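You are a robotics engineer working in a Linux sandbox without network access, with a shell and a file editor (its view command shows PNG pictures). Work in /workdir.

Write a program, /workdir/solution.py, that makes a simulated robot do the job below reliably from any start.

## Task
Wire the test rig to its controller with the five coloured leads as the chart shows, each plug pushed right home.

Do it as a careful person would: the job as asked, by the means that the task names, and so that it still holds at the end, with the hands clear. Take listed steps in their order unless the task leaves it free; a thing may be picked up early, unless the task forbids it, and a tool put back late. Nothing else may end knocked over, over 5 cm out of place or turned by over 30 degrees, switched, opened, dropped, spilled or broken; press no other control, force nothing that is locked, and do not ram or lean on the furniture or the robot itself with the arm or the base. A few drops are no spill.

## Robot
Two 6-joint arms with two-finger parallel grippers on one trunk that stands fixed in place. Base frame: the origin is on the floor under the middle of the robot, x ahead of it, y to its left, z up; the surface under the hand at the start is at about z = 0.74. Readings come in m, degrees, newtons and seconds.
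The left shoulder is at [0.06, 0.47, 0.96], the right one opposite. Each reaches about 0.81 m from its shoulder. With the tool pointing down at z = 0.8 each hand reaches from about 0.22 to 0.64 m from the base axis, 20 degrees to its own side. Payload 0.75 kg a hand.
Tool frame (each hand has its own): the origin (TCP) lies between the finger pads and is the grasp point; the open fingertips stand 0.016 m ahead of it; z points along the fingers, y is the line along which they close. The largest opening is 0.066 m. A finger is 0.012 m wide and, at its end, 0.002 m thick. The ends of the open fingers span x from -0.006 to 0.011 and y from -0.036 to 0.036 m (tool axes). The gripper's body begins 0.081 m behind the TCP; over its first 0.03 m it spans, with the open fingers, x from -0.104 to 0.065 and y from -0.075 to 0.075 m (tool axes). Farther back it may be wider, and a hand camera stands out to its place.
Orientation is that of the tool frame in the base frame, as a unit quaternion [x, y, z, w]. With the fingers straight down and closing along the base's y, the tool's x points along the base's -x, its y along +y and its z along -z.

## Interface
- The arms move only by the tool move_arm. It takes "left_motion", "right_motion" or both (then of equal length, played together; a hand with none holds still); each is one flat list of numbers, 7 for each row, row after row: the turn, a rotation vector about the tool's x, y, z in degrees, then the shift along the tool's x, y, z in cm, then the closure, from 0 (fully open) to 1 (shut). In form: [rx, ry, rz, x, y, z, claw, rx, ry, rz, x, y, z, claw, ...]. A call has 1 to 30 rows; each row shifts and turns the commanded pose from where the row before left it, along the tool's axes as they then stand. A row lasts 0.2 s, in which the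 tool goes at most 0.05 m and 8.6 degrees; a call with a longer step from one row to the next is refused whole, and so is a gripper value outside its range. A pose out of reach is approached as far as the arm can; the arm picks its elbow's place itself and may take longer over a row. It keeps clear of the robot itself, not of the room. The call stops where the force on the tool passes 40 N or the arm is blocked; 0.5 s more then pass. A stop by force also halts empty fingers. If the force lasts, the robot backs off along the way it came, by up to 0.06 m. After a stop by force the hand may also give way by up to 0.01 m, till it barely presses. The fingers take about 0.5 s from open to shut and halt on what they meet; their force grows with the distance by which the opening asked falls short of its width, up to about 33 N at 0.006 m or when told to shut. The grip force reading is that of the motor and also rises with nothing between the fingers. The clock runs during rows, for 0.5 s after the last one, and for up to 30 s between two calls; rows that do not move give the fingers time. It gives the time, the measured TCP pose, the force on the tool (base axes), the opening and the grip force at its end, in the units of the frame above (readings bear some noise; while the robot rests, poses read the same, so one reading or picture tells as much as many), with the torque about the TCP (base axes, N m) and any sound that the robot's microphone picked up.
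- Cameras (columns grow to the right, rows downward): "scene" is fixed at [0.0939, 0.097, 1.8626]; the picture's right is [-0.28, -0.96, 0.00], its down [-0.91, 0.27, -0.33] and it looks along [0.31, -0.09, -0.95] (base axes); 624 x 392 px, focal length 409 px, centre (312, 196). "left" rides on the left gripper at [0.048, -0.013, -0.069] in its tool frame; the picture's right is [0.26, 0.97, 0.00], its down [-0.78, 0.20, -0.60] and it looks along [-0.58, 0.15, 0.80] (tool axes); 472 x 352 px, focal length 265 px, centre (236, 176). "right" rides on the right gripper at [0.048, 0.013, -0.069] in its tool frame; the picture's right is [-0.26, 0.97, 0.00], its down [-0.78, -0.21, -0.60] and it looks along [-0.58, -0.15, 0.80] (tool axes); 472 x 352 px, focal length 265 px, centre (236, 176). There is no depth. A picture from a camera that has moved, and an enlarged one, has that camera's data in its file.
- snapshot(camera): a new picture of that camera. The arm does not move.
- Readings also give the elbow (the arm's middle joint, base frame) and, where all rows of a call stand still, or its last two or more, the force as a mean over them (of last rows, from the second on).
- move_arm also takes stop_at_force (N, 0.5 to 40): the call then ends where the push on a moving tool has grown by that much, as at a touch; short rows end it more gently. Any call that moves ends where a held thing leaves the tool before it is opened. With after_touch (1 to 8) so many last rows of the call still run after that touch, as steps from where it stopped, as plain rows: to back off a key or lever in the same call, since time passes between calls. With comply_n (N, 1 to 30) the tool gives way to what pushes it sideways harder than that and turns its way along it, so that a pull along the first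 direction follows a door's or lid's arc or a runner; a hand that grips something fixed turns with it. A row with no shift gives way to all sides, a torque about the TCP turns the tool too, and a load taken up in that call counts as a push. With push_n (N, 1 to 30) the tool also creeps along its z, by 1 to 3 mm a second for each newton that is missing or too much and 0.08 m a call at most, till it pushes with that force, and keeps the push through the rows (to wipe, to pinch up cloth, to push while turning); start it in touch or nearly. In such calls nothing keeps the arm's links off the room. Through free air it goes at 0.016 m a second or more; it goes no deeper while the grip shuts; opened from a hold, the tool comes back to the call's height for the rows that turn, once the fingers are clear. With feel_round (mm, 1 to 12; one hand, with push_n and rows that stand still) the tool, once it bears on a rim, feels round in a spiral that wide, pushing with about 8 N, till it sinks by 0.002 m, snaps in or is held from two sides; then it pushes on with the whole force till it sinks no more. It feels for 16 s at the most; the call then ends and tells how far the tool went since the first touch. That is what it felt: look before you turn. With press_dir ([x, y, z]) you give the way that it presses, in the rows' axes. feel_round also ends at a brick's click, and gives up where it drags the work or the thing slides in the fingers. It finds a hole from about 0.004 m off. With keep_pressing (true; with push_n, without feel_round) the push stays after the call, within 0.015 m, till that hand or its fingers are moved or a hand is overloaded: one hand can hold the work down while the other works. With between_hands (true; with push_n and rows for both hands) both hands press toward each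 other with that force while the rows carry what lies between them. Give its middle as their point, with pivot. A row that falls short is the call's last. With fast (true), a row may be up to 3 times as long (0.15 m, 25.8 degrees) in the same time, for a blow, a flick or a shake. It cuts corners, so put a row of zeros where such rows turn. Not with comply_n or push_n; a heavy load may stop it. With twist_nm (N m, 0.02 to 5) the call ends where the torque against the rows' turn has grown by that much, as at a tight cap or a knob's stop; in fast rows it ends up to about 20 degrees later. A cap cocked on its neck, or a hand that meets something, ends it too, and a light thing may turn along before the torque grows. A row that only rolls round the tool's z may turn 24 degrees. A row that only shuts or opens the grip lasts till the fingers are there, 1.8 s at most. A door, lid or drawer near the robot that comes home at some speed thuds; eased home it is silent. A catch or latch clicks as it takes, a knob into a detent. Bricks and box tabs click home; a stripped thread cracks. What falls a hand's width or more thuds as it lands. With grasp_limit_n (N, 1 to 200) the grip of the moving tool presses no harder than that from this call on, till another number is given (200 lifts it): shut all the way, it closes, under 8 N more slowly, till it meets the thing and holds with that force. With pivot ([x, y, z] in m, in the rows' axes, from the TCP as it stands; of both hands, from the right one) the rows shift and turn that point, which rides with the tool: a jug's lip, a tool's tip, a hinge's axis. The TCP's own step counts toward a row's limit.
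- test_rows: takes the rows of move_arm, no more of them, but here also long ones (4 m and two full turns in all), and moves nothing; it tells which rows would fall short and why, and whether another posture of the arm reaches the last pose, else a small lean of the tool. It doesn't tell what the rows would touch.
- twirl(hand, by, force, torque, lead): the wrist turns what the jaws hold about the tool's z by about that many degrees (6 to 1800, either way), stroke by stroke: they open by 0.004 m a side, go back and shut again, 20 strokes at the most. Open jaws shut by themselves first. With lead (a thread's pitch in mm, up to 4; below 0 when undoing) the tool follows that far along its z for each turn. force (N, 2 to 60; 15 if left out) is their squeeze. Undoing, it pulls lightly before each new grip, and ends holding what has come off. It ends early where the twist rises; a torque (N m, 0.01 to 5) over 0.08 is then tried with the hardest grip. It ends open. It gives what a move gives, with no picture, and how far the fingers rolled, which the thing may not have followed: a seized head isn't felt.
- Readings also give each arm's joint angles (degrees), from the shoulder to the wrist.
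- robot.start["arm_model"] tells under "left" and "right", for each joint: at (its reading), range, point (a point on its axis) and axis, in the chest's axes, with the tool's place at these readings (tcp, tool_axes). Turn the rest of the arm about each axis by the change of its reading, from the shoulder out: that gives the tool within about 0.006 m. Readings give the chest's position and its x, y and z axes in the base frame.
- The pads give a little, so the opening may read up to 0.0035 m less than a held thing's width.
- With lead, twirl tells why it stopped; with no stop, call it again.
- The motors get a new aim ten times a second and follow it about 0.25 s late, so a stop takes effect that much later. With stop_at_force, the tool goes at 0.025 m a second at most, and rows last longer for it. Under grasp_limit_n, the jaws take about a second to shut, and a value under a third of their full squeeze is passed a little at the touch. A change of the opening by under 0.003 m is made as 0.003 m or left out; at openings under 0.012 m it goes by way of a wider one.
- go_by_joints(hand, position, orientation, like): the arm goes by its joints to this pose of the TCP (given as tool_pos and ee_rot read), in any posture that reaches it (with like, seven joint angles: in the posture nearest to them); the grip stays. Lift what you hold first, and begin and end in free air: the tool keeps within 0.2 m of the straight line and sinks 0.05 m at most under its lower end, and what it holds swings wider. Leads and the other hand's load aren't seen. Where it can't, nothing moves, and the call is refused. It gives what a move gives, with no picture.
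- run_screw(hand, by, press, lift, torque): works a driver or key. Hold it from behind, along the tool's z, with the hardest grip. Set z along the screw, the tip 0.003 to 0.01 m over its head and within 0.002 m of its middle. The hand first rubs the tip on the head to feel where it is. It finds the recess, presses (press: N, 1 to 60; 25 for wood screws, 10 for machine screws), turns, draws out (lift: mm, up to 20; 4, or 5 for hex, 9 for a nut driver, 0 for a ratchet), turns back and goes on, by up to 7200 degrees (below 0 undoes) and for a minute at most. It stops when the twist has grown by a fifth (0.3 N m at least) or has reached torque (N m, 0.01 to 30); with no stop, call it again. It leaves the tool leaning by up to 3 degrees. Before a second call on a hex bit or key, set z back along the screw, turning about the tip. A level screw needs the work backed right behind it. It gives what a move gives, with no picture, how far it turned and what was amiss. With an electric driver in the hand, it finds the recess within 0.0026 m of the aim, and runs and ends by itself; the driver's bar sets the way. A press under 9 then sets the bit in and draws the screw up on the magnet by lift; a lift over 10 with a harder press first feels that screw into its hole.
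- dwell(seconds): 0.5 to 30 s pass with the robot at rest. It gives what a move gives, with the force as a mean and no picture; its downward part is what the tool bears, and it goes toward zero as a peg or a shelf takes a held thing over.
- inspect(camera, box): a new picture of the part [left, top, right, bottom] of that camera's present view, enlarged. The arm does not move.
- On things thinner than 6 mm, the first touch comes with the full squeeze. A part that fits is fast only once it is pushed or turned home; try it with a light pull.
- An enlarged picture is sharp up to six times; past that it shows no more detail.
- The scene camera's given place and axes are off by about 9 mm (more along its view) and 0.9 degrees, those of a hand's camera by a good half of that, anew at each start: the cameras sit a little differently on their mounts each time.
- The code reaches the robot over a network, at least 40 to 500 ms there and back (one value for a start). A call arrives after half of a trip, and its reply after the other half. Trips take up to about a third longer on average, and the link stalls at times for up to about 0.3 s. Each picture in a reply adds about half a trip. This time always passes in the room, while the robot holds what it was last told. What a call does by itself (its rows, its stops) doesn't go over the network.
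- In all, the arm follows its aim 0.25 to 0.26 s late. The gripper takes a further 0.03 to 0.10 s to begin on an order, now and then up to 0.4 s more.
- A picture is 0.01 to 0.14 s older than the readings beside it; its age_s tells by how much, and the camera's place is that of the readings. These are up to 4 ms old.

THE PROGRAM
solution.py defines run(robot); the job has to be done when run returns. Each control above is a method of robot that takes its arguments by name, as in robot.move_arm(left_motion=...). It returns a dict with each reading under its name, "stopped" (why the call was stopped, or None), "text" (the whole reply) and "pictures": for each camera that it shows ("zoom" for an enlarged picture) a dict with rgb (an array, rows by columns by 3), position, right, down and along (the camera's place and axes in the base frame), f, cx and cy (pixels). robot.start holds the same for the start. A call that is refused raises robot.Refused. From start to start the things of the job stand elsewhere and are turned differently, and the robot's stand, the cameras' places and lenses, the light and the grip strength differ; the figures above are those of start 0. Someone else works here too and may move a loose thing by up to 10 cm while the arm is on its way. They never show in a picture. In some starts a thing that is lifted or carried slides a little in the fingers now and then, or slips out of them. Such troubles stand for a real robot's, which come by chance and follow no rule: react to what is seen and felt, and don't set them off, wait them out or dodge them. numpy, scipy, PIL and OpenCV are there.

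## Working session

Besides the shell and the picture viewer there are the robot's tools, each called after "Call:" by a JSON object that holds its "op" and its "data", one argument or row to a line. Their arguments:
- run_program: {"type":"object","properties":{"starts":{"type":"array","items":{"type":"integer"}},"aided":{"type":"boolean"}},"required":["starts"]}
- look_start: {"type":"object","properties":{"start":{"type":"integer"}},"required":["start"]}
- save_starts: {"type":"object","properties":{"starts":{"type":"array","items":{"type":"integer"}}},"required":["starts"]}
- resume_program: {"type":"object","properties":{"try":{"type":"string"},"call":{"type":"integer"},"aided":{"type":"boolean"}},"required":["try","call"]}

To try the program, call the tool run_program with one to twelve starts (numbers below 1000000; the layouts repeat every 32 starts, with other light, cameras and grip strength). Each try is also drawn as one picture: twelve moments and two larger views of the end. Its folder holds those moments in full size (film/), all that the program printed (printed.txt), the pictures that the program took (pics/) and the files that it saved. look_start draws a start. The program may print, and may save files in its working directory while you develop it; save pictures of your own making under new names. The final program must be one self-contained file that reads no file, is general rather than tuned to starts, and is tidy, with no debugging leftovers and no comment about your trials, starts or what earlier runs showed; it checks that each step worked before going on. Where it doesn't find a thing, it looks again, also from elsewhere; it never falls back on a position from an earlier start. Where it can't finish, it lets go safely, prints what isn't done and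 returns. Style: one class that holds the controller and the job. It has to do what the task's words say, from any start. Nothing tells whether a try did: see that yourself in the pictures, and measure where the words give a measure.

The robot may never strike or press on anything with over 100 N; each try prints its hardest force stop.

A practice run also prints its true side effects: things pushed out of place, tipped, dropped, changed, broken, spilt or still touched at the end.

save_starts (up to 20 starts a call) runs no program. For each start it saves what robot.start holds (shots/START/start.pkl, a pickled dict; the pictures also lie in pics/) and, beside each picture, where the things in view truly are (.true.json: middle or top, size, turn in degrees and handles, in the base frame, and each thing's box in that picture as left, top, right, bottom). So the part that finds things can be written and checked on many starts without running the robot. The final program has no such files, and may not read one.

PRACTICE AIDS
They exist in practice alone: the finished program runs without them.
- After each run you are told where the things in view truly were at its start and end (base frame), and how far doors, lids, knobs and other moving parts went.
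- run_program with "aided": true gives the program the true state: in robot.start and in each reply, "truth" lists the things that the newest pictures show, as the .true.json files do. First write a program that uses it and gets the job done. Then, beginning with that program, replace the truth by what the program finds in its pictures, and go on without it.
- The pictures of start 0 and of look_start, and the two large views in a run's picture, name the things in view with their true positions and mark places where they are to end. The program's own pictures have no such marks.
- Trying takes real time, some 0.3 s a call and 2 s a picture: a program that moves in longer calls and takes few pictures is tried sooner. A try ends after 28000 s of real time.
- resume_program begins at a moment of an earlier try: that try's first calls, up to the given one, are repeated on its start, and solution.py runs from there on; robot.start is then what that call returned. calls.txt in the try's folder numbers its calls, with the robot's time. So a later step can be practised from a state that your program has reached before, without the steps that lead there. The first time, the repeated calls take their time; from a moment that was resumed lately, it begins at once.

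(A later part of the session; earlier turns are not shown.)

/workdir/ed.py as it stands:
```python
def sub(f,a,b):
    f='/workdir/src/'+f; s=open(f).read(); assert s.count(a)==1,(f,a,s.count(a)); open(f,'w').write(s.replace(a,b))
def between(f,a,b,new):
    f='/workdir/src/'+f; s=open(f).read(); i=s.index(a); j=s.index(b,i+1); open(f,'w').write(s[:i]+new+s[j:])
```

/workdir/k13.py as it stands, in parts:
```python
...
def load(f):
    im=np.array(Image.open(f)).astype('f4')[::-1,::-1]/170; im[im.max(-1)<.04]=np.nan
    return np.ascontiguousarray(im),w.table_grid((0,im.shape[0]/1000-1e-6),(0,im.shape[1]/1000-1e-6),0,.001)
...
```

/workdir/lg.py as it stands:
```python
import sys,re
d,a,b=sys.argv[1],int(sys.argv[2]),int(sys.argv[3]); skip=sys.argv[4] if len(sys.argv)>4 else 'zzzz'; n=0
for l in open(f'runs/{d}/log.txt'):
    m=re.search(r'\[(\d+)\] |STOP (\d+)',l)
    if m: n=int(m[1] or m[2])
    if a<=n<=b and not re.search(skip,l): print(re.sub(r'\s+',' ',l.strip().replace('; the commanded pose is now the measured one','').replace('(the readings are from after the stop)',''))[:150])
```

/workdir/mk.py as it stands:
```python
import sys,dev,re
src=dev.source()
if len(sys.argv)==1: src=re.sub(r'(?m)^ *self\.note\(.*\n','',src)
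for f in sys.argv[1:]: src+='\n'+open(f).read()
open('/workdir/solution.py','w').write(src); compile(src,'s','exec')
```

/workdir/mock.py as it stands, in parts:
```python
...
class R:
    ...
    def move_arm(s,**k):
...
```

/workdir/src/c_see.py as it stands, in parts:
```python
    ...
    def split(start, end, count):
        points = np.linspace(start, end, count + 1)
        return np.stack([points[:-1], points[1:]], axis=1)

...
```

```bash
cd /workdir && python3 -c "
from ed import *
sub('c_see.py','sound if sound.mean() > 0.05 else lit','sound if sound.sum() > 30 else lit')" && R=026_start10,026_start13,026_start15,026_start18,026_start19,026_start30,026_start4,026_start6
(python3 k23.py 1.5,1.5,1.5 $R 3 v/m.png > /tmp/a.txt 2>&1 ) &  (python3 k23.py 1.9,1.9,1.9 $R 3 v/m2.png > /tmp/b.txt 2>&1); wait; cat /tmp/a.txt /tmp/b.txt; cat mock.py | head -50; timeout 500 python3 mock.py 4 7 2>&1 | tail -12
```

```text
red 12 z [746.9 747.6 748.5] hit [1. 1. 1.] moved [0.1 0.3 0.3] fail 0 filled [0.82 0.95 0.98]
black 10 z [746.  747.5 748.3] hit [0.78 0.8  0.84] moved [0.2 1.  1.3] fail 0 filled [0.92 0.94 1.  ]
yellow 16 z [746.6 747.6 748.7] hit [0.9  0.91 1.  ] moved [0.2 1.1 1.5] fail 0 filled [0.9  0.97 1.  ]
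green 11 z [746.8 747.6 748.7] hit [0.94 0.98 1.  ] moved [0.2 0.6 1.4] fail 0 filled [0.96 0.97 0.98]
blue 18 z [745.9 747.4 748.7] hit [0.97 0.99 1.  ] moved [0.1 0.7 0.9] fail 0 filled [0.93 0.94 0.99]
0
red 12 z [746.9 747.5 748.6] hit [0.83 0.85 1.  ] moved [0.4 0.5 0.9] fail 1 filled [0.4  0.57 0.94]
black 10 z [745.7 747.6 748.1] hit [0.74 0.76 0.85] moved [0.3 0.9 1.2] fail 0 filled [0.88 0.9  1.  ]
yellow 16 z [746.  747.3 747.9] hit [0.82 0.9  0.99] moved [0.6 1.3 1.7] fail 1 filled [0.11 0.8  0.99]
green 11 z [746.7 747.4 748.7] hit [0.95 0.98 1.  ] moved [0.2 0.9 1.8] fail 0 filled [0.97 0.97 0.98]
blue 18 z [745.9 747.4 748.7] hit [0.85 0.92 1.  ] moved [0.3 0.7 1.3] fail 0 filled [0.58 0.93 0.98]
4
import dev,pickle,json,sys,time,numpy as np
M=dev.module(); globals().update({k:v for k,v in vars(M).items() if not k.startswith('__')})
M.FRICTION*=0; M.FRICTION_PER_REACH*=0
lay=pickle.load(open('lay.pkl','rb'))
class R:
    class Refused(Exception): pass
    def __init__(s,start): s.start=start; s.t=0; s.calls=0
    def move_arm(s,**k):
        w=s.w; st=dict(w.state); st['stopped']=None; s.calls+=1
        assert len({len(v) for v in k.values()})==1
        for key,v in k.items():
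            h=key[:-7]; rows=np.reshape(v,(-1,7)); assert len(rows)<=30
            for r in rows:
                assert norm(r[:3])<=8.6 and norm(r[3:6])<=5,r
                s.cmd[h]=s.cmd[h]@frame(r[3:6]/100,Rotation.from_rotvec(np.radians(r[:3])).as_matrix())
                q=w.solve(h,s.cmd[h],s.q[h])
                if q is None: s.bad.append((h,s.tag,'unreach')); continue
                dq=np.degrees(np.abs(q-s.q[h]).max()); s.q[h]=q; L=w.arms[h].limits
                sp=np.degrees(np.minimum(q-L[:,0],L[:,1]-q).min()); rm=w.room(s.cmd[h],.026)
                if dq>16: s.bad.append((h,s.tag,'jump',round(dq)))
                if sp<1: s.bad.append((h,s.tag,'limit',np.degrees(q).round().tolist()))
                if np.degrees(q[4])<2: s.bad.append((h,s.tag,'wrist',round(np.degrees(q[4]))))
                if rm<.002 and s.tag not in('insert',): s.bad.append((h,s.tag,'room',round(rm*1000,1),s.cmd[h][:3,3].round(3).tolist()))
            st[h+'_tool_pos']=s.cmd[h][:3,3]; st[h+'_ee_rot']=Rotation.from_matrix(s.cmd[h][:3,:3]).as_quat()
            st[h+'_joint angles']=np.degrees(np.insert(s.q[h],2,0)); st[h+'_opening']=max(.066*(1-r[6]),.0146)
        s.t+=.2*len(rows)+.8
        return st
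class W(Wiring):
    def note(s,tag,*a):
        if tag=='plan' and not a[2]: s.info.append((a[0][0],s.col,a[1][1:4],a[3]))
        if tag=='spot': s.info.append(('spot',a[1][:2,3].round(2).tolist(),a[2]))
    def look(s,*a): return None
    def sight(s,hand,colour,guess,within): return guess,False
    def fit_held(s,hand,view): return s.arms[hand].load.pose
    def fit_socket(s,view,socket,*a): return socket
    def stands_out(s,hand,colour):
        socket=s.target(hand,colour)
        for back, up, tilt in ((0.035, 0.095, 8), (0.06, 0.075, 15)):
            stand = socket @ frame((-back, 0, up)); roll = s.easiest_roll(hand, [stand], tilt)
            s.move(hand, stand @ frame((0, up * np.tan(np.radians(-roll)), 0)) @ attitude(tilt, roll))
        return 0.
    def scan(s,closely=False): return {c:[] if ('left',c) in s.plugged else v for c,v in s.loose.items()}
    def elbow_room(s,*a): return .1
    def prepare(s): s.park(*SIDE)
    def connect(s,c,p): s.col=c; s.order.append(c[:3]); Wiring.connect(s,c,p)
    def press(s,hand,home,*a): s.move(hand,home); return 0.
for n in ('hover','line_up','lay','bring','insert','check','withdraw','unpark','let_go'):
    def mk(n,f):
        def g(s,*a):
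            old=s.robot.tag; s.robot.tag=n
4 0.495 -0.17 t 324 calls 211 cpu 4 blu yel red gre bla [('r', 'blue', (0, 10, 24), 46.0), ('spot', [0.41, -0.27], -60)] 
7 0.545 -0.12 t 329 calls 211 cpu 5 blu yel red gre bla [('r', 'green', (0, -10, 24), 52.0), ('spot', [0.46, -0.17], -60)] 
    BAD ('right', 'lay', 'room', np.float64(1.6), [0.481, -0.157, 0.775])
```

```bash
cd /workdir && python3 mk.py rec.py && rm -rf src_v5 && cp -r src src_v5
```

```text
(no output)
```

Call:
{"op": "run_program", "data": {
  "starts": [1019,1022,1038,1001,11,4,20,22,23,25,26,29]
}}

```text
start 1019: the program ran to its end; ended at 567 s after 389 calls; force stops 7, the hardest at 40 N; side effects: none; picture: runs/030_start1019/film.png
truly, at the start (base frame, m): red lead middle [0.447, 0.013, 0.743]; red plug middle [0.391, 0.357, 0.748], turned 11.0 degrees; red plug middle [0.507, -0.328, 0.748], turned 4.0 degrees; black lead middle [0.336, 0.052, 0.743]; black plug middle [0.291, 0.375, 0.748], turned 9.0 degrees; black plug middle [0.379, -0.271, 0.748], turned 9.0 degrees; yellow lead middle [0.495, 0.138, 0.743]; yellow plug middle [0.459, 0.457, 0.748], turned 4.0 degrees; yellow plug middle [0.512, -0.184, 0.748], turned 5.0 degrees; green lead middle [0.3, 0.074, 0.743]; green plug middle [0.33, 0.43, 0.748], turned 5.0 degrees; green plug middle [0.283, -0.282, 0.748], turned -2.0 degrees; blue lead middle [0.482, -0.034, 0.744]; blue plug middle [0.508, 0.298, 0.748], turned 7.0 degrees; blue plug middle [0.437, -0.364, 0.748], turned -173.0 degrees
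truly, at the end (base frame, m): red lead middle [0.456, 0.206, 0.754]; red plug middle [0.531, 0.46, 0.79], turned -89.0 degrees; red plug middle [0.531, 0.014, 0.79], turned -87.0 degrees; black lead middle [0.406, 0.165, 0.759]; black plug middle [0.531, 0.395, 0.79], turned -90.0 degrees; black plug middle [0.531, -0.045, 0.79], turned -90.0 degrees; yellow lead middle [0.461, 0.072, 0.761]; yellow plug middle [0.529, 0.305, 0.79], turned -87.0 degrees; yellow plug middle [0.529, -0.184, 0.79], turned 79.0 degrees; green lead middle [0.4, 0.018, 0.757]; green plug middle [0.529, 0.23, 0.79], turned -110.0 degrees; green plug middle [0.529, -0.245, 0.79], turned -95.0 degrees; blue lead middle [0.472, 0.009, 0.757]; blue plug middle [0.529, 0.155, 0.79], turned 88.0 degrees; blue plug middle [0.529, -0.124, 0.79], turned -85.0 degrees
right hand, yellow lead: a pose is out of reach
gaps [0.6, 0.7, 0.3, 0.0, 0.3, 1.1, 0.6, 0.9, 0.8, 0.6] real 902

start 1022: the program ran to its end; ended at 486 s after 406 calls; force stops 6, the hardest at 40 N; side effects: none; picture: runs/030_start1022/film.png
truly, at the start (base frame, m): red lead middle [0.336, -0.094, 0.744]; red plug middle [0.302, 0.253, 0.748], turned -4.0 degrees; red plug middle [0.341, -0.442, 0.748], turned 2.0 degrees; black lead middle [0.22, -0.024, 0.743]; black plug middle [0.225, 0.303, 0.748], turned 0.0 degrees; black plug middle [0.215, -0.35, 0.748], turned 0.0 degrees; yellow lead middle [0.446, -0.073, 0.743]; yellow plug middle [0.466, 0.25, 0.748], turned -3.0 degrees; yellow plug middle [0.426, -0.397, 0.748], turned -3.0 degrees; green lead middle [0.334, 0.058, 0.743]; green plug middle [0.376, 0.415, 0.748], turned -6.0 degrees; green plug middle [0.292, -0.299, 0.748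], turned -6.0 degrees; blue lead middle [0.427, 0.043, 0.743]; blue plug middle [0.457, 0.378, 0.748], turned -4.0 degrees; blue plug middle [0.396, -0.292, 0.748], turned -4.0 degrees
truly, at the end (base frame, m): red lead middle [0.354, 0.105, 0.758]; red plug middle [0.481, 0.36, 0.79], turned -86.0 degrees; red plug middle [0.481, -0.085, 0.79], turned 95.0 degrees; black lead middle [0.351, 0.076, 0.762]; black plug middle [0.481, 0.295, 0.79], turned -89.0 degrees; black plug middle [0.481, -0.145, 0.79], turned 84.0 degrees; yellow lead middle [0.376, -0.04, 0.758]; yellow plug middle [0.479, 0.205, 0.791], turned 97.0 degrees; yellow plug middle [0.479, -0.284, 0.79], turned 86.0 degrees; green lead middle [0.356, -0.077, 0.76]; green plug middle [0.479, 0.13, 0.79], turned -138.0 degrees; green plug middle [0.479, -0.345, 0.79], turned 92.0 degrees; blue lead middle [0.351, -0.031, 0.758]; blue plug middle [0.479, 0.055, 0.79], turned 88.0 degrees; blue plug middle [0.479, -0.225, 0.79], turned -142.0 degrees

gaps [0.4, 0.4, 0.6, 0.3, 0.5, 0.5, 0.2, 0.4, 0.3, 0.4] real 830

start 1038: the program ran to its end; ended at 617 s after 511 calls; force stops 2, the hardest at 40 N; side effects: none; picture: runs/030_start1038/film.png
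truly, at the start (base frame, m): red lead middle [0.442, 0.071, 0.744]; red plug middle [0.415, 0.42, 0.748], turned 4.0 degrees; red plug middle [0.467, -0.279, 0.748], turned 3.0 degrees; black lead middle [0.282, -0.159, 0.743]; black plug middle [0.231, 0.163, 0.748], turned 10.0 degrees; black plug middle [0.334, -0.48, 0.748], turned 10.0 degrees; yellow lead middle [0.442, -0.143, 0.743]; yellow plug middle [0.463, 0.179, 0.748], turned 0.0 degrees; yellow plug middle [0.429, -0.464, 0.748], turned -1.0 degrees; green lead middle [0.31, -0.044, 0.743]; green plug middle [0.327, 0.316, 0.748], turned -2.0 degrees; green plug middle [0.295, -0.403, 0.748], turned 1.0 degrees; blue lead middle [0.402, -0.067, 0.743]; blue plug middle [0.44, 0.267, 0.748], turned -7.0 degrees; blue plug middle [0.365, -0.402, 0.748], turned -5.0 degrees
truly, at the end (base frame, m): red lead middle [0.395, 0.072, 0.753]; red plug middle [0.481, 0.31, 0.79], turned 79.0 degrees; red plug middle [0.481, -0.135, 0.79], turned -91.0 degrees; black lead middle [0.378, 0.02, 0.758]; black plug middle [0.481, 0.245, 0.79], turned -92.0 degrees; black plug middle [0.481, -0.195, 0.79], turned -109.0 degrees; yellow lead middle [0.377, -0.09, 0.76]; yellow plug middle [0.479, 0.155, 0.79], turned 90.0 degrees; yellow plug middle [0.479, -0.335, 0.79], turned 85.0 degrees; green lead middle [0.362, -0.12, 0.76]; green plug middle [0.479, 0.08, 0.79], turned -97.0 degrees; green plug middle [0.479, -0.395, 0.79], turned -90.0 degrees; blue lead middle [0.397, -0.089, 0.762]; blue plug middle [0.479, 0.005, 0.79], turned -88.0 degrees; blue plug middle [0.479, -0.275, 0.79], turned 81.0 degrees
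left hand, black lead: no plug lies flat where it was seen
left hand, black lead: a pose is out of reach
gaps [0.6, 1.0, 0.8, 0.3, 0.5, 0.1, 0.1, 0.2, 0.6, 0.3] real 1055

start 1001: the program ran to its end; ended at 581 s after 532 calls; force stops 9, the hardest at 40 N; side effects: none; picture: runs/030_start1001/film.png
truly, at the start (base frame, m): red lead middle [0.496, 0.155, 0.743]; red plug middle [0.498, 0.491, 0.748], turned 17.0 degrees; red plug middle [0.526, -0.179, 0.748], turned 7.0 degrees; black lead middle [0.316, -0.023, 0.743]; black plug middle [0.354, 0.301, 0.748], turned -6.0 degrees; black plug middle [0.277, -0.348, 0.748], turned -6.0 degrees; yellow lead middle [0.51, 0.057, 0.744]; yellow plug middle [0.486, 0.374, 0.748], turned 1.0 degrees; yellow plug middle [0.512, -0.262, 0.748], turned 6.0 degrees; green lead middle [0.416, 0.165, 0.743]; green plug middle [0.405, 0.525, 0.748], turned 3.0 degrees; green plug middle [0.443, -0.194, 0.748], turned 4.0 degrees; blue lead middle [0.452, -0.018, 0.743]; blue plug middle [0.433, 0.318, 0.748], turned 7.0 degrees; blue plug middle [0.473, -0.353, 0.748], turned 6.0 degrees
truly, at the end (base frame, m): red lead middle [0.404, 0.164, 0.756]; red plug middle [0.531, 0.41, 0.79], turned 85.0 degrees; red plug middle [0.531, -0.035, 0.79], turned -90.0 degrees; black lead middle [0.403, 0.123, 0.761]; black plug middle [0.531, 0.345, 0.79], turned -89.0 degrees; black plug middle [0.531, -0.095, 0.79], turned -97.0 degrees; yellow lead middle [0.431, 0.012, 0.758]; yellow plug middle [0.529, 0.255, 0.79], turned 90.0 degrees; yellow plug middle [0.529, -0.234, 0.789], turned 102.0 degrees; green lead middle [0.413, -0.023, 0.759]; green plug middle [0.529, 0.18, 0.79], turned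 -116.0 degrees; green plug middle [0.529, -0.295, 0.79], turned 76.0 degrees; blue lead middle [0.463, -0.079, 0.758]; blue plug middle [0.529, 0.105, 0.79], turned 89.0 degrees; blue plug middle [0.529, -0.175, 0.791], turned 93.0 degrees
right hand, blue lead: no plug lies flat where it was seen
right hand, blue lead: the plug does not go right home
gaps [0.5, 0.5, 0.6, 0.4, 0.2, 0.2, 0.2, 0.7, 1.0, 0.6] real 1021

start 11: the program ran to its end; ended at 682 s after 546 calls; force stops 13, the hardest at 40 N; side effects: none; picture: runs/030_start11/film.png
truly, at the start (base frame, m): red lead middle [0.333, -0.076, 0.743]; red plug middle [0.343, 0.273, 0.748], turned -8.0 degrees; red plug middle [0.332, -0.426, 0.748], turned 2.0 degrees; black lead middle [0.307, 0.028, 0.744]; black plug middle [0.336, 0.351, 0.748], turned 172.0 degrees; black plug middle [0.373, -0.275, 0.748], turned 39.0 degrees; yellow lead middle [0.421, 0.014, 0.743]; yellow plug middle [0.419, 0.338, 0.748], turned 2.0 degrees; yellow plug middle [0.424, -0.31, 0.748], turned 1.0 degrees; green lead middle [0.245, -0.141, 0.743]; green plug middle [0.226, -0.501, 0.748], turned -1.0 degrees; blue lead middle [0.306, -0.072, 0.744]; blue plug middle [0.369, 0.259, 0.748], turned -9.0 degrees; blue plug middle [0.264, -0.404, 0.748], turned 4.0 degrees
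truly, at the end (base frame, m): red lead middle [0.337, 0.137, 0.758]; red plug middle [0.481, 0.36, 0.79], turned -81.0 degrees; red plug middle [0.481, -0.085, 0.79], turned 97.0 degrees; black lead middle [0.385, 0.064, 0.769]; black plug middle [0.481, 0.295, 0.79], turned 90.0 degrees; black plug middle [0.481, -0.145, 0.79], turned 89.0 degrees; yellow lead middle [0.378, -0.044, 0.756]; yellow plug middle [0.479, 0.205, 0.79], turned 85.0 degrees; yellow plug middle [0.479, -0.285, 0.79], turned 92.0 degrees; green lead middle [0.337, -0.108, 0.758]; green plug middle [0.479, 0.13, 0.79], turned -85.0 degrees; green plug middle [0.479, -0.345, 0.79], turned -91.0 degrees; blue lead middle [0.344, -0.05, 0.756]; blue plug middle [0.479, 0.055, 0.79], turned -82.0 degrees; blue plug middle [0.479, -0.225, 0.79], turned -93.0 degrees
right hand, black lead: no plug lies flat where it was seen
right hand, black lead: the plug does not go into its socket
gaps [0.2, 0.4, 0.6, 0.4, 0.6, 0.3, 0.7, 0.6, 0.1, 0.2] real 1255

start 4: the program ran to its end; ended at 2144 s after 1702 calls; force stops 5, the hardest at 40 N; side effects: none; picture: runs/030_start4/film.png
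truly, at the start (base frame, m): red lead middle [0.334, 0.027, 0.743]; red plug middle [0.327, 0.374, 0.748], turned 4.0 degrees; red plug middle [0.336, -0.321, 0.748], turned 3.0 degrees; black lead middle [0.237, -0.053, 0.743]; black plug middle [0.231, 0.273, 0.748], turned 2.0 degrees; black plug middle [0.244, -0.38, 0.748], turned 2.0 degrees; yellow lead middle [0.369, -0.055, 0.744]; yellow plug middle [0.271, 0.25, 0.748], turned 16.0 degrees; yellow plug middle [0.435, -0.368, 0.748], turned 13.0 degrees; green lead middle [0.271, 0.028, 0.743]; green plug middle [0.257, 0.388, 0.748], turned 3.0 degrees; green plug middle [0.287, -0.332, 0.748], turned 3.0 degrees; blue lead middle [0.414, 0.061, 0.743]; blue plug middle [0.369, 0.394, 0.748], turned 9.0 degrees; blue plug middle [0.458, -0.272, 0.748], turned 9.0 degrees
truly, at the end (base frame, m): red lead middle [0.335, 0.187, 0.757]; red plug middle [0.481, 0.41, 0.79], turned -89.0 degrees; red plug middle [0.481, -0.035, 0.79], turned 100.0 degrees; black lead middle [0.357, 0.13, 0.758]; black plug middle [0.481, 0.345, 0.79], turned -90.0 degrees; black plug middle [0.481, -0.095, 0.79], turned -93.0 degrees; yellow lead middle [0.374, 0.009, 0.762]; yellow plug middle [0.479, 0.255, 0.79], turned -73.0 degrees; yellow plug middle [0.479, -0.235, 0.791], turned 41.0 degrees; green lead middle [0.336, -0.054, 0.758]; green plug middle [0.479, 0.18, 0.79], turned -82.0 degrees; green plug middle [0.479, -0.295, 0.79], turned -89.0 degrees; blue lead middle [0.417, 0.015, 0.758]; blue plug middle [0.479, 0.105, 0.79], turned -88.0 degrees; blue plug middle [0.479, -0.175, 0.79], turned 90.0 degrees
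right hand, green lead: the plug does not go into its socket
right hand, green lead: the plug does not go into its socket
right hand, green lead: the plug does not go into its socket
right hand, green lead: the plug does not go into its socket
right hand, green lead: the plug does not go into its socket
right hand, green lead: the plug does not go into its socket
right hand, green lead: the plug does not go into its socket
right hand, green lead: the plug does not go into its socket
right hand, green lead: the plug does not go into its socket
right hand, green lead: the plug does not go into its socket
right hand, green lead: the socket is empty
right hand, green lead: the socket is empty
right hand, green lead: the plug does not go into its socket
right hand, green lead: the plug does not go into its socket
right hand, green lead: the plug does not go into its socket
right hand, green lead: the plug does not go into its socket
right hand, green lead: the plug does not go into its socket
gaps [0.7, 0.1, 0.5, 0.7, 0.5, 1.0, 0.9, 0.8, 0.5, 0.6] real 3672

start 20: the program ran to its end; ended at 494 s after 438 calls; force stops 7, the hardest at 40 N; side effects: none; picture: runs/030_start20/film.png
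truly, at the start (base frame, m): red lead middle [0.38, 0.002, 0.743]; red plug middle [0.37, 0.353, 0.748], turned 3.0 degrees; red plug middle [0.39, -0.348, 0.748], turned 3.0 degrees; black lead middle [0.323, -0.048, 0.745]; black plug middle [0.364, 0.266, 0.748], turned -166.0 degrees; black plug middle [0.308, -0.362, 0.748], turned 21.0 degrees; yellow lead middle [0.475, 0.062, 0.743]; yellow plug middle [0.485, 0.386, 0.748], turned -1.0 degrees; yellow plug middle [0.465, -0.262, 0.748], turned -1.0 degrees; green lead middle [0.353, 0.111, 0.744]; green plug middle [0.327, 0.453, 0.748], turned 167.0 degrees; green plug middle [0.333, -0.213, 0.748], turned -42.0 degrees; blue lead middle [0.417, 0.094, 0.743]; blue plug middle [0.406, 0.431, 0.748], turned 3.0 degrees; blue plug middle [0.428, -0.242, 0.748], turned 3.0 degrees
truly, at the end (base frame, m): red lead middle [0.387, 0.171, 0.759]; red plug middle [0.532, 0.41, 0.79], turned -87.0 degrees; red plug middle [0.531, -0.035, 0.79], turned -91.0 degrees; black lead middle [0.403, 0.125, 0.761]; black plug middle [0.531, 0.345, 0.79], turned -91.0 degrees; black plug middle [0.532, -0.095, 0.79], turned -90.0 degrees; yellow lead middle [0.431, 0.011, 0.757]; yellow plug middle [0.529, 0.255, 0.79], turned 93.0 degrees; yellow plug middle [0.529, -0.235, 0.79], turned 94.0 degrees; green lead middle [0.394, -0.036, 0.757]; green plug middle [0.529, 0.18, 0.79], turned -85.0 degrees; green plug middle [0.529, -0.295, 0.79], turned -92.0 degrees; blue lead middle [0.409, 0.018, 0.757]; blue plug middle [0.529, 0.105, 0.79], turned -91.0 degrees; blue plug middle [0.529, -0.175, 0.79], turned 108.0 degrees
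left hand, black lead: no plug lies flat where it was seen
gaps [0.4, 0.5, 0.3, 0.4, 0.4, 0.5, 0.6, 0.5, 0.5, 0.2] real 957

start 22: the program ran to its end; ended at 427 s after 378 calls; force stops 3, the hardest at 40 N; side effects: none; picture: runs/030_start22/film.png
truly, at the start (base frame, m): red lead middle [0.424, -0.027, 0.744]; red plug middle [0.456, 0.321, 0.748], turned -6.0 degrees; red plug middle [0.377, -0.373, 0.748], turned -5.0 degrees; black lead middle [0.272, 0.123, 0.743]; black plug middle [0.242, 0.449, 0.748], turned 6.0 degrees; black plug middle [0.302, -0.202, 0.748], turned 6.0 degrees; yellow lead middle [0.394, -0.012, 0.743]; yellow plug middle [0.364, 0.31, 0.748], turned 0.0 degrees; yellow plug middle [0.44, -0.333, 0.748], turned 9.0 degrees; green lead middle [0.235, -0.002, 0.743]; green plug middle [0.209, 0.357, 0.748], turned 5.0 degrees; green plug middle [0.263, -0.361, 0.748], turned 5.0 degrees; blue lead middle [0.348, 0.059, 0.743]; blue plug middle [0.34, 0.395, 0.748], turned -3.0 degrees; blue plug middle [0.356, -0.277, 0.748], turned 2.0 degrees
truly, at the end (base frame, m): red lead middle [0.338, 0.175, 0.758]; red plug middle [0.481, 0.41, 0.79], turned -88.0 degrees; red plug middle [0.481, -0.035, 0.79], turned -133.0 degrees; black lead middle [0.354, 0.122, 0.761]; black plug middle [0.481, 0.345, 0.79], turned -88.0 degrees; black plug middle [0.481, -0.095, 0.79], turned 105.0 degrees; yellow lead middle [0.377, 0.01, 0.759]; yellow plug middle [0.479, 0.255, 0.79], turned -85.0 degrees; yellow plug middle [0.479, -0.235, 0.79], turned 85.0 degrees; green lead middle [0.348, -0.042, 0.758]; green plug middle [0.479, 0.18, 0.79], turned -95.0 degrees; green plug middle [0.479, -0.295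, 0.79], turned -88.0 degrees; blue lead middle [0.35, -0.005, 0.759]; blue plug middle [0.479, 0.105, 0.79], turned -140.0 degrees; blue plug middle [0.479, -0.175, 0.79], turned 49.0 degrees

gaps [0.7, 0.2, 0.4, 0.3, 0.4, 0.5, 0.2, 0.6, 0.4, 0.5] real 736

start 23: the program ran to its end; ended at 448 s after 397 calls; force stops 7, the hardest at 40 N; side effects: none; picture: runs/030_start23/film.png
truly, at the start (base frame, m): red lead middle [0.316, -0.067, 0.743]; red plug middle [0.37, 0.278, 0.748], turned -8.0 degrees; red plug middle [0.26, -0.411, 0.748], turned -7.0 degrees; black lead middle [0.331, -0.013, 0.743]; black plug middle [0.285, 0.306, 0.748], turned -4.0 degrees; black plug middle [0.378, -0.334, 0.748], turned 8.0 degrees; yellow lead middle [0.431, -0.043, 0.743]; yellow plug middle [0.441, 0.281, 0.748], turned -1.0 degrees; yellow plug middle [0.421, -0.367, 0.748], turned 1.0 degrees; green lead middle [0.276, 0.067, 0.744]; green plug middle [0.312, 0.419, 0.748], turned 2.0 degrees; green plug middle [0.313, -0.28, 0.748], turned -170.0 degrees; blue lead middle [0.41, 0.065, 0.744]; blue plug middle [0.383, 0.4, 0.748], turned -177.0 degrees; blue plug middle [0.496, -0.254, 0.748], turned 31.0 degrees
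truly, at the end (base frame, m): red lead middle [0.39, 0.174, 0.758]; red plug middle [0.531, 0.41, 0.79], turned -90.0 degrees; red plug middle [0.531, -0.035, 0.79], turned -91.0 degrees; black lead middle [0.405, 0.113, 0.761]; black plug middle [0.531, 0.345, 0.79], turned -84.0 degrees; black plug middle [0.531, -0.095, 0.79], turned -108.0 degrees; yellow lead middle [0.425, 0.009, 0.759]; yellow plug middle [0.529, 0.255, 0.79], turned -88.0 degrees; yellow plug middle [0.529, -0.235, 0.791], turned 30.0 degrees; green lead middle [0.403, -0.025, 0.763]; green plug middle [0.529, 0.18, 0.79], turned -90.0 degrees; green plug middle [0.529, -0.295, 0.791], turned -83.0 degrees; blue lead middle [0.374, -0.045, 0.757]; blue plug middle [0.529, 0.105, 0.791], turned -103.0 degrees; blue plug middle [0.529, -0.175, 0.79], turned 91.0 degrees

gaps [0.6, 0.1, 0.2, 0.4, 0.3, 0.8, 0.3, 0.6, 0.4, 0.3] real 803

start 25: the program ran to its end; ended at 417 s after 365 calls; force stops 4, the hardest at 40 N; side effects: none; picture: runs/030_start25/film.png
truly, at the start (base frame, m): red lead middle [0.325, -0.087, 0.743]; red plug middle [0.324, 0.258, 0.748], turned 5.0 degrees; red plug middle [0.329, -0.433, 0.748], turned 8.0 degrees; black lead middle [0.251, 0.06, 0.743]; black plug middle [0.249, 0.387, 0.748], turned 1.0 degrees; black plug middle [0.252, -0.266, 0.748], turned 1.0 degrees; yellow lead middle [0.449, 0.004, 0.743]; yellow plug middle [0.443, 0.328, 0.748], turned 2.0 degrees; yellow plug middle [0.456, -0.32, 0.748], turned 2.0 degrees; green lead middle [0.318, -0.078, 0.743]; green plug middle [0.273, 0.277, 0.748], turned -171.0 degrees; green plug middle [0.363, -0.434, 0.748], turned 7.0 degrees; blue lead middle [0.383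, 0.011, 0.743]; blue plug middle [0.374, 0.347, 0.748], turned 3.0 degrees; blue plug middle [0.392, -0.326, 0.748], turned 3.0 degrees
truly, at the end (base frame, m): red lead middle [0.338, 0.13, 0.757]; red plug middle [0.481, 0.36, 0.79], turned -90.0 degrees; red plug middle [0.481, -0.085, 0.79], turned 96.0 degrees; black lead middle [0.353, 0.078, 0.761]; black plug middle [0.482, 0.295, 0.79], turned -90.0 degrees; black plug middle [0.481, -0.145, 0.79], turned -94.0 degrees; yellow lead middle [0.382, -0.047, 0.761]; yellow plug middle [0.479, 0.205, 0.79], turned 90.0 degrees; yellow plug middle [0.479, -0.285, 0.79], turned -93.0 degrees; green lead middle [0.337, -0.104, 0.757]; green plug middle [0.479, 0.13, 0.79], turned -169.0 degrees; green plug middle [0.479, -0.345, 0.79], turned 66.0 degrees; blue lead middle [0.391, -0.045, 0.758]; blue plug middle [0.479, 0.055, 0.79], turned 135.0 degrees; blue plug middle [0.479, -0.225, 0.79], turned -64.0 degrees

gaps [0.2, 0.0, 0.6, 0.5, 0.6, 0.5, 0.7, 0.4, 0.3, -0.2] real 686

start 26: the program ran to its end; ended at 469 s after 425 calls; force stops 7, the hardest at 40 N; side effects: none; picture: runs/030_start26/film.png
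truly, at the start (base frame, m): red lead middle [0.452, -0.066, 0.746]; red plug middle [0.39, 0.246, 0.748], turned 42.0 degrees; red plug middle [0.371, -0.4, 0.748], turned 165.0 degrees; black lead middle [0.35, -0.007, 0.744]; black plug middle [0.356, 0.317, 0.748], turned 1.0 degrees; black plug middle [0.369, -0.332, 0.748], turned 1.0 degrees; yellow lead middle [0.496, 0.054, 0.743]; yellow plug middle [0.496, 0.378, 0.748], turned 4.0 degrees; yellow plug middle [0.497, -0.27, 0.748], turned 1.0 degrees; green lead middle [0.366, -0.026, 0.743]; green plug middle [0.32, 0.328, 0.748], turned 2.0 degrees; green plug middle [0.429, -0.378, 0.748], turned 16.0 degrees; blue lead middle [0.446, 0.077, 0.743]; blue plug middle [0.461, 0.411, 0.748], turned -2.0 degrees; blue plug middle [0.428, -0.256, 0.748], turned -8.0 degrees
truly, at the end (base frame, m): red lead middle [0.421, 0.171, 0.757]; red plug middle [0.531, 0.41, 0.79], turned -90.0 degrees; red plug middle [0.531, -0.035, 0.79], turned -90.0 degrees; black lead middle [0.404, 0.123, 0.759]; black plug middle [0.531, 0.345, 0.79], turned 92.0 degrees; black plug middle [0.532, -0.095, 0.79], turned 101.0 degrees; yellow lead middle [0.429, 0.014, 0.758]; yellow plug middle [0.529, 0.255, 0.79], turned 88.0 degrees; yellow plug middle [0.529, -0.235, 0.79], turned 97.0 degrees; green lead middle [0.392, -0.046, 0.757]; green plug middle [0.529, 0.18, 0.79], turned -99.0 degrees; green plug middle [0.529, -0.295, 0.79], turned 96.0 degrees; blue lead middle [0.429, 0.035, 0.758]; blue plug middle [0.529, 0.105, 0.79], turned -85.0 degrees; blue plug middle [0.529, -0.175, 0.79], turned 96.0 degrees

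gaps [0.7, 0.3, 0.5, 0.1, 0.5, 0.8, 0.2, 0.6, 0.5, 0.3] real 819

start 29: the program ran to its end; ended at 401 s after 351 calls; force stops 5, the hardest at 40 N; side effects: none; picture: runs/030_start29/film.png
truly, at the start (base frame, m): red lead middle [0.421, 0.126, 0.744]; red plug middle [0.468, 0.471, 0.748], turned -4.0 degrees; red plug middle [0.356, -0.216, 0.748], turned 168.0 degrees; black lead middle [0.297, 0.032, 0.743]; black plug middle [0.298, 0.358, 0.748], turned 1.0 degrees; black plug middle [0.296, -0.295, 0.748], turned 1.0 degrees; yellow lead middle [0.498, -0.087, 0.743]; yellow plug middle [0.489, 0.237, 0.748], turned 3.0 degrees; yellow plug middle [0.505, -0.411, 0.748], turned 3.0 degrees; green lead middle [0.439, 0.134, 0.743]; green plug middle [0.403, 0.488, 0.748], turned 6.0 degrees; green plug middle [0.39, -0.212, 0.748], turned -28.0 degrees; blue lead middle [0.428, -0.053, 0.744]; blue plug middle [0.404, 0.283, 0.748], turned 4.0 degrees; blue plug middle [0.446, -0.389, 0.748], turned 5.0 degrees
truly, at the end (base frame, m): red lead middle [0.408, 0.158, 0.759]; red plug middle [0.531, 0.41, 0.79], turned -90.0 degrees; red plug middle [0.531, -0.035, 0.79], turned -89.0 degrees; black lead middle [0.403, 0.127, 0.762]; black plug middle [0.531, 0.345, 0.79], turned -94.0 degrees; black plug middle [0.531, -0.095, 0.79], turned 96.0 degrees; yellow lead middle [0.429, 0.022, 0.761]; yellow plug middle [0.529, 0.255, 0.79], turned 81.0 degrees; yellow plug middle [0.529, -0.235, 0.79], turned 84.0 degrees; green lead middle [0.425, -0.028, 0.756]; green plug middle [0.529, 0.18, 0.791], turned -150.0 degrees; green plug middle [0.529, -0.295, 0.79], turned -27.0 degrees; blue lead middle [0.45,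 -0.049, 0.757]; blue plug middle [0.529, 0.105, 0.79], turned -93.0 degrees; blue plug middle [0.529, -0.175, 0.79], turned 70.0 degrees

gaps [0.6, 0.2, 0.5, 0.3, 0.4, 0.3, -0.2, 0.2, 0.5, 0.0] real 652
```

```bash
cd /workdir; grep -c SHORT runs/030_*/log.txt | tr '\n' ' '; grep -h SHORT runs/030_*/log.txt | cut -c1-220 | head; grep -n "==\| lead: " runs/030_start4/log.txt | cut -c1-120 | head -12; n=$(grep -m1 "insert right green" runs/030_start4/log.txt | grep -o "[0-9]*"); python3 lg.py 030_start4 $n $((n+45))
```

```text
runs/030_start1001/log.txt:0 runs/030_start1019/log.txt:0 runs/030_start1022/log.txt:0 runs/030_start1038/log.txt:0 runs/030_start11/log.txt:0 runs/030_start20/log.txt:0 runs/030_start22/log.txt:0 runs/030_start23/log.txt:0 runs/030_start25/log.txt:0 runs/030_start26/log.txt:0 runs/030_start29/log.txt:0 runs/030_start4/log.txt:0 4:== [28] t=41.3 blue ('left', 359.5, 413.8, 98, 'space', 11.600000381469727) ('right', 449.4, -290.0, -83, 'space', 44.
71:== [124] t=160.3 black ('left', 221.5, 291.9, 90, 'space', 25.799999237060547) ('right', 229.5, -396.1, -90, 'space',
143:== [208] t=268.4 yellow ('left', 259.6, 267.4, 105, 'space', 11.199999809265137) ('right', 423.4, -386.0, -83, 'spac
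203:== [300] t=377.7 red ('left', 317.5, 391.8, 98, 'space', 57.099998474121094) ('right', 323.5, -338.1, -90, 'space', 
249:== [355] t=452.7 green ('left', 249.5, 407.9, 90, 'space', 77.80000305175781) ('right', 275.4, -346.0, -83, 'space',
321:right hand, green lead: the plug does not go into its socket
326:== [455] t=582.1 green ('right', 297.0, -286.1, -60, 'space', 115.69999694824219)
370:right hand, green lead: the plug does not go into its socket
375:== [531] t=677.4 green ('right', 306.1, -277.7, -45, 'space', 105.5999984741211)
419:right hand, green lead: the plug does not go into its socket
424:== [607] t=772.6 green ('right', 317.4, -268.2, -38, 'space', 91.4000015258789)
468:right hand, green lead: the plug does not go into its socket
[389] sight [489.7 185. 790.1] ypr [ 0.2 -0.1 -7. ] hits 38 0
[389] socket [490.1 185.1 790.2] ypr [0. 0. 0.] hits 37 0
[389] seat left green 0.4
[389] insert right green
[391] settle [10.4 -0.7 2.8] [-0.1 -0.5 0. ] -> [-1. 0.4 -0.5] [0.2 0.1 0.1] 2 calls F [-8.3, -5.5, 3.4]
[392] held [ 448.3 -295.7 790.6] ypr [-0.7 -0.1 0.6] hits 45 0
[392] socket [ 486.7 -295. 791.5] ypr [-0.4 -0. 0. ] hits 45 0
[392] inhand [-12. -0.3 19.5] 25.4 0.0 0.0106
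[395] settle [-0.6 0.2 0.4] [ 0. -0.2 -0.3] -> [-0.6 0.2 0.4] [ 0. -0.2 -0.3] 0 calls F [-9.1, -4.5, 3.9]
[395] press 2 [-11.4 -0.1 -0.4] [-9.1, -4.5, 3.9]
[396] press 6 [-5.3 -0. -0.6] [-16.0, -5.8, 5.9]
[397] press 9 [-3.1 -0. -0.3] [-22.9, -6.8, 4.2]
[398] press 12 [-2.4 -0.3 -0.4] [-26.1, -5.6, 4.9]
[399] press 14 [ 1.1 -0.2 -0.2] [-19.5, -4.5, -0.4]
[400] press 16 [ 1.4 -0.2 -0.1] [-32.3, -8.6, 1.0]
[401] press 18 [ 1.9 -0.1 -0. ] [-33.7, -7.2, 1.1]
[402] press 20 [ 2.8 -0.3 -0.2] [-34.7, -6.5, 1.9]
[403] pressed 20 [ 3.9 -0.1 0.2] [-38.5, -7.6, 2.5]
[404] FAR right [ 471.4 -294.9 804.2] [18.5 -0.8 13.4] [ 1.1 -3.2 0.1] [ 29.2 24.3 116.9 -30.4 20.9 54.6]
[407] settle [-12.1 1. 4.5] [ 0.2 -1.6 -0. ] -> [ 6.7 -0.6 -2.6] [-0.3 -0.7 0.5] 2 calls F [-3.2, -2.7, 3.7]
[408] held [ 437.6 -294.1 796.3] ypr [-0.6 -9.7 -0.4] hits 53 0
[408] socket [ 486.7 -295.1 791.4] ypr [-0.4 -0. 0. ] hits 47 0
[408] inhand [-11. -0.2 16.4] 15.0 0.0 0.0083
[413] settle [11.4 0. 1.2] [-0. -1.5 0.1] -> [9.2 0.2 0.1] [-0. -1.3 0.2] 2 calls F [-6.0, -5.7, 1.5]
[413] press 2 [-21.2 -0.2 -0.1] [-6.0, -5.7, 1.5]
[414] press 6 [-13.9 -0.2 0.9] [-9.1, -5.1, 3.8]
[415] press 9 [-9.2 -0.8 3.7] [-8.2, -4.0, 2.5]
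[416] pressed 9 [-8.1 -0.8 4.4] [-8.3, -1.2, 4.2]
[420] settle [-10.8 -1.5 -1.4] [ 0.1 -1.8 -0.4] -> [ 8.6 0.8 -2.2] [-0.2 -1.3 0.3] 2 calls F [-4.9, -1.9, 3.5]
[421] held [ 438.3 -295.7 791.6] ypr [-0.6 -8.4 -0.3] hits 53 0
[421] socket [ 486.7 -295.1 792. ] ypr [-0.4 -0. 0. ] hits 45 0
[421] inhand [-11.2 -0.3 16.7] 14.4 0.0 0.0087
[426] settle [10.4 1. 0.1] [-0.2 -1.3 -0.1] -> [ 7.8 -0.5 0.1] [-0.3 -1.2 -0.1] 2 calls F [-9.0, -6.3, 3.1]
[426] press 2 [-19.8 0.6 -0.1] [-9.0, -6.3, 3.1]
[427] press 6 [-12.8 -0.4 0.6] [-10.1, -4.2, 3.4]
[428] press 9 [-9.5 -1.1 1.9] [-7.1, -3.6, 3.3]
[429] pressed 9 [-7.8 -0.2 3.7] [-11.5, -4.7, 2.6]
[433] settle [-12. -1.9 -0.7] [ 0.2 -1.8 -0.3] -> [ 7.4 -1.1 -2.4] [-0.2 -1. 0.2] 2 calls F [-3.2, -1.2, 5.2]
[434] held [ 439.3 -293.8 794.5] ypr [-0.6 -8.9 -0. ] hits 54 0
[434] socket [ 486.7 -295.3 791.2] ypr [-0.4 -0. 0. ] hits 49 0
[434] inhand [-11.3 -0.3 16.7] 14.1 0.0 0.0087
```

```bash
cd /workdir && cat > mv.py <<'EOF'
import pickle,numpy as np,sys
from scipy.spatial.transform import Rotation as R
np.set_printoptions(precision=1,suppress=True,linewidth=190)
L=pickle.load(open(f'runs/{sys.argv[1]}/moves.pkl','rb'))
for h,n,aim,rd,j,F,M,st,_ in L:
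    if h==sys.argv[2] and int(sys.argv[3])<=n<=int(sys.argv[4]): print(n,1000*rd[:3,3],1000*(aim[:3,3]-rd[:3,3]),np.degrees(R.from_matrix(aim[:3,:3]@rd[:3,:3].T).as_rotvec()),np.degrees(j),F,'STOP'*st)
EOF
python3 mv.py 030_start4 right 388 417; grep survey runs/030_start4/log.txt; grep -h "press\|FAR\|STOP" runs/030_start4/log.txt | grep -A1 "pressed" | tail -40 | cut -c1-130
```

```text
390 [ 428.6 -290.8  803.1] [ 5.6 -3.1 -4.3] [-0.9  0.3 -0.2] [ 31.8  18.9 124.8 -43.2  17.8  69.3] [-7.8, -4.5, 2.6] 
391 [ 432.4 -289.7  803.3] [ 4.6 -2.7 -4.8] [-0.7  0.5 -0.2] [ 31.7  19.4 123.9 -42.9  18.3  69.1] [-8.3, -5.5, 3.4] 
393 [ 446.8 -288.7  804.1] [ 6.  -3.3 -4.8] [-1.1  0.3  0.2] [ 30.3  20.7 121.1 -38.1  18.3  63.3] [-9.2, -4.9, 2.8] 
394 [ 454.  -289.3  804.8] [ 6.4 -3.5 -5.2] [-0.8  0.3 -0. ] [ 29.9  21.4 119.8 -37.7  19.   61.5] [-9.4, -4.8, 2.5] 
395 [ 460.2 -289.9  804.2] [ 6.2 -2.2 -4.7] [-0.5 -0.  -0.2] [ 29.2  22.1 118.6 -35.7  19.   59. ] [-9.1, -4.5, 3.9] 
396 [ 466.4 -289.9  804.1] [ 8.8 -3.3 -2.7] [-0.7 -0.2 -0. ] [ 28.7  22.7 117.4 -34.9  19.2  58.1] [-16.0, -5.8, 5.9] 
397 [ 468.7 -290.   804.4] [13.7 -3.   1.5] [-0.2 -1.3  0. ] [ 28.5  23.  116.8 -33.4  19.6  56.3] [-22.9, -6.8, 4.2] 
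398 [ 469.4 -290.3  804.3] [18.6 -2.6  5. ] [-0.  -1.9 -0.2] [ 28.4  23.1 116.6 -33.   19.6  55.8] [-26.1, -5.6, 4.9] 
399 [ 472.9 -290.2  804.5] [18.6 -2.4  8.2] [ 0.2 -2.1  0.2] [ 28.2  23.4 116.  -33.3  19.6  56.3] [-19.5, -4.5, -0.4] 
400 [ 473.3 -290.3  804.6] [22.6 -2.3 10.5] [ 0.3 -2.9  0. ] [ 28.1  23.5 115.8 -32.3  19.7  55.2] [-32.3, -8.6, 1.0] 
401 [ 473.8 -290.2  804.7] [24.7 -2.3 12.6] [ 0.5 -3.3  0. ] [ 28.1  23.5 115.7 -32.3  19.8  55.2] [-33.7, -7.2, 1.1] 
402 [ 474.8 -290.4  804.6] [26.4 -2.  15. ] [ 0.6 -3.8  0.2] [ 27.9  23.6 115.5 -31.6  19.8  54.6] [-34.7, -6.5, 1.9] 
403 [ 475.8 -290.2  804.9] [28.7 -2.1 17.1] [ 0.9 -3.9  0. ] [ 28.   23.7 115.4 -32.4  19.8  55.3] [-38.5, -7.6, 2.5] 
404 [ 457.4 -289.4  791.3] [24.6 -4.4  8. ] [ 0.3 -2.8  0.1] [ 29.2  24.3 116.9 -30.4  20.9  54.6] [0.3, -0.5, 2.4] 
405 [ 443.6 -290.4  800. ] [28.6 -0.1 23.4] [ 1.4 -5.   0.5] [ 30.2  21.1 121.1 -35.9  19.   60.6] [10.5, 5.8, -7.3] 
406 [ 422.5 -288.7  806.4] [28.  -0.4 21. ] [ 1.5 -4.8  0.1] [ 32.2  17.9 124.9 -37.7  19.   63.9] [10.9, 5.6, -7.2] 
407 [ 424.3 -288.4  807. ] [27.2 -2.8  8.8] [ 0.7 -3.1  0.3] [ 32.3  17.9 125.1 -40.   18.5  67.1] [-3.2, -2.7, 3.7] 
409 [ 441.6 -292.2  798.3] [29.8 -1.6 10.8] [ 0.5 -3.4 -0.1] [ 30.   21.2 121.1 -33.4  19.4  57.9] [-9.7, -4.7, 2.4] 
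410 [ 447.3 -289.1  800.3] [30.2 -2.3 11.2] [ 0.6 -3.7 -0.1] [ 29.8  21.7 119.3 -30.7  20.5  55.5] [-9.9, -5.1, 2.9] 
411 [ 451.3 -290.1  799.8] [31.8 -1.2 12.5] [ 0.9 -3.9  0.1] [ 29.4  22.1 118.7 -30.4  20.5  55. ] [-9.6, -3.9, 3.8] 
412 [ 452.7 -289.4  800.5] [30.4 -1.7 12.9] [ 0.7 -3.8  0.1] [ 29.4  22.2 118.4 -30.   20.5  54.4] [-9.9, -4.6, 4.6] 
413 [ 453.5 -290.3  800.9] [29.6 -1.4 12.9] [ 0.7 -3.7  0.3] [ 29.3  22.2 118.4 -30.7  20.6  55. ] [-6.0, -5.7, 1.5] 
414 [ 460.9 -290.5  802. ] [31.  -2.3 13.7] [ 0.8 -3.8 -0.2] [ 28.8  22.8 116.9 -29.5  21.2  52.9] [-9.1, -5.1, 3.8] 
415 [ 465.6 -291.1  804.8] [31.  -1.3 15.5] [ 1.  -4.2  0.2] [ 28.4  22.8 116.3 -29.5  21.3  53. ] [-8.2, -4.0, 2.5] 
416 [ 466.7 -291.1  805.5] [33.4 -1.1 18.3] [ 1.2 -4.6  0.2] [ 28.3  22.8 116.2 -29.6  21.2  53.2] [-8.3, -1.2, 4.2] 
417 [ 460.6 -291.5  801.8] [26.2 -2.4 16.1] [ 0.5 -3.5  0.4] [ 28.5  22.8 116.7 -27.9  21.6  52.1] [6.4, 2.9, -2.3] 
survey right 11 [ 0.  -0.3  0.3  0.5  1.7  0.8] [ 487.5 -165.1  740.3] -0.36
survey left 24 [ 1.1  0.2 -0.2 -4.6  2.3 -0.4] [489.1 259.8 740.2] 0.05
 [1408] pressed 9 [-7.9 -2.3  3.2] [-10.2, -3.6, -0.1]
 [1417] FAR right [  20. -170. 1030.] [ -7.3  -1.7 -19.4] [-0.  -0.1 -0.6] [ 96.  -10.2 103.4  -0.3  85.1  94.6]
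--
 [1445] pressed 9 [-8.7 -2.2  3. ] [-11.3, -1.8, 5.6]
 [1455] press 2 [-21.2   0.5  -1.3] [-4.6, -1.0, 2.7]
--
 [1458] pressed 9 [-8.1  0.3  2.4] [-12.6, -3.7, 4.5]
 [1468] press 2 [-21.5  -0.1  -0.9] [-7.4, -4.0, 1.7]
--
 [1471] pressed 9 [-8.6 -1.8  3.6] [-14.8, -6.5, 3.9]
 [1481] press 2 [-21.2   0.6  -0.9] [-5.1, -0.9, 1.5]
--
 [1484] pressed 9 [-8.2 -0.6  4.5] [-12.8, -5.3, 1.7]
 [1493] FAR right [  20. -170. 1030.] [ -4.2  -1.4 -20.8] [-0.2 -0.2 -0.4] [ 96.5 -10.3 103.2  -0.2  85.3  95.2]
--
 [1521] pressed 9 [-8.1 -1.1  4.2] [-9.4, -3.6, 2.3]
 [1531] press 2 [-22.1  -0.1  -0.1] [-5.9, -2.8, 4.8]
--
 [1534] pressed 9 [-8.   0.3  3.5] [-9.0, -2.4, 2.5]
 [1544] press 2 [-19.8   0.7  -0.1] [-0.8, 0.3, 3.3]
--
 [1547] pressed 9 [-8.5 -2.   2. ] [-9.2, -4.3, 1.0]
 [1557] press 2 [-22.2  -0.7  -0.6] [-8.3, -5.9, 3.1]
--
 [1560] pressed 9 [-8.3 -1.4  3.9] [-6.5, -1.4, 3.7]
 [1569] FAR right [  20. -170. 1030.] [ -4.2   0.8 -20.1] [-0.2 -0.2 -0.6] [ 96.6 -10.7 103.9  -0.2  85.1  95.1]
--
 [1597] pressed 9 [-8.3 -0.   3.2] [-12.9, -4.6, 2.1]
 [1607] press 2 [-21.1   0.4   0.1] [-3.8, -1.6, 3.1]
--
 [1610] pressed 9 [-8.5 -0.7  3.7] [-11.0, -5.0, 2.6]
 [1620] press 2 [-20.7   1.1  -0.4] [-6.2, -4.0, 4.2]
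--
 [1623] pressed 9 [-8.2  1.4  3.8] [-12.6, -4.5, 3.9]
 [1633] press 2 [-21.9  -0.7  -0.6] [-7.6, -5.3, 2.4]
--
 [1636] pressed 9 [-8.3  1.   3.8] [-7.9, -1.7, 2.0]
  STOP 1642 stopped in row 1 (right hand): the force on the tool passed its limit at 40 N (the readings are from after the stop); 
--
 [1670] pressed 16 [ 1.5 -0.7 -0.2] [-32.9, -7.0, 3.0]
```

```bash
cd /workdir && cat > x10.py <<'EOF'
def run(robot):
    def show(r): print(r['stopped'],[(k,v) for k,v in r.items() if k not in('text','pictures','arm_model','stopped') and not k.startswith(('left_','chest'))]); print([l for l in r['text'].split('\n') if not l.startswith(('left_','right_','chest'))])
    show(robot.start)
    for k in range(2): show(robot.move_arm(right_motion=[0,0,0,0,0,0,1.0]))
EOF
python3 mk.py rec.py x10.py; sed -n 400,405p runs/030_start4/calls.txt; for s in 1019 1038; do n=$(grep -B30 -m1 "a pose is out of reach" runs/030_start$s/log.txt | grep -o "^ \[[0-9]*\]" | tail -1 | tr -d ' []'); echo START $s; python3 lg.py 030_start$s $((n-14)) $((n+10)) 'settle'; done
```

```text
400 512.2 s move_arm
401 513.1 s move_arm
402 514.1 s move_arm
403 515.0 s move_arm
404 517.1 s move_arm
405 518.9 s move_arm
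START 1019
[93] gripped left 0.0144
[95] sight [ 511. -201. 747.8] ypr [-101.7 0.1 -1.7] hits 44 2
[95] plan right (0.024, 180, 10, -32, 0.021, 0.0) False 82.0 0.0164
[97] sight [ 509.7 -200.7 748.9] ypr [-102.1 0. -1.8] hits 65 6
[102] gripped right 0.0144
[102] spot right [ 433.9 -195.7 747.4] -100
STOP 106 a pose is out of reach
right hand, yellow lead: a pose is out of reach
[114] loose False {'red': [(390, 373, 98), (504, -347, -90)], 'black': [(378, -287, -83), (290, 389, 98)], 'yellow': [(458, 477, 98), (430, -196, -105
== [114] t=176.9 yellow ('left', 458.4, 477.1, 98, 'space', 105.69999694824219) ('right', 430.4, -196.2, -105, 'space', 26.0)
START 1038
[84] sight [ 492.7 -336.6 789.7] ypr [-0.9 0.4 10.1] hits 38 2
[84] socket [ 492.8 -336.7 789.7] ypr [-0.2 0. 0. ] hits 39 0
[84] seat right yellow 0.1
[90] loose False {'red': [(463, -282, -60)], 'black': [(378, -479, 7), (356, 557, -8), (276, -493, -173), (227, 176, 90)], 'green': [(321, 332, 90)], 
== [90] t=108.2 black ('left', 356.1, 557.5, -8, 'space', 218.6999969482422) ('right', 378.1, -478.6, 7, 'space', 152.1999969482422)
[93] sight [356.1 557.5 747.4] ypr [-7.5 0. 0. ] hits 0 45
left hand, black lead: no plug lies flat where it was seen
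[98] loose False {'red': [(463, -282, -60)], 'black': [(388, -479, 7), (288, -493, -173), (225, 174, 98), (324, -567, 7), (362, 553, -8)], 'green': [(
== [98] t=124.0 black ('left', 388.1, -478.6, 7, 'space', 109.5999984741211) ('right', 288.3, -492.5, -173, 'space', 89.5999984741211)
STOP 99 a pose is out of reach
left hand, black lead: a pose is out of reach
[103] loose False {'red': [(463, -282, -60)], 'black': [(292, -497, -173), (225, 174, 98), (328, -571, 7), (396, -483, 7), (352, 543, -8)], 'green': [
== [103] t=133.3 black ('left', 225.3, 174.3, 98, 'space', 71.69999694824219) ('right', 292.3, -496.5, -173, 'space', 91.0)
[106] sight [229.2 180.3 747. ] ypr [99.6 -0.3 -2.7] hits 34 8
[106] plan left (0.016, 0, 25.0, 16, 0.021, 0.0) True 16.0 0.0163
[108] sight [230.9 178.3 748.2] ypr [100.3 1.1 -3.3] hits 55 13
```

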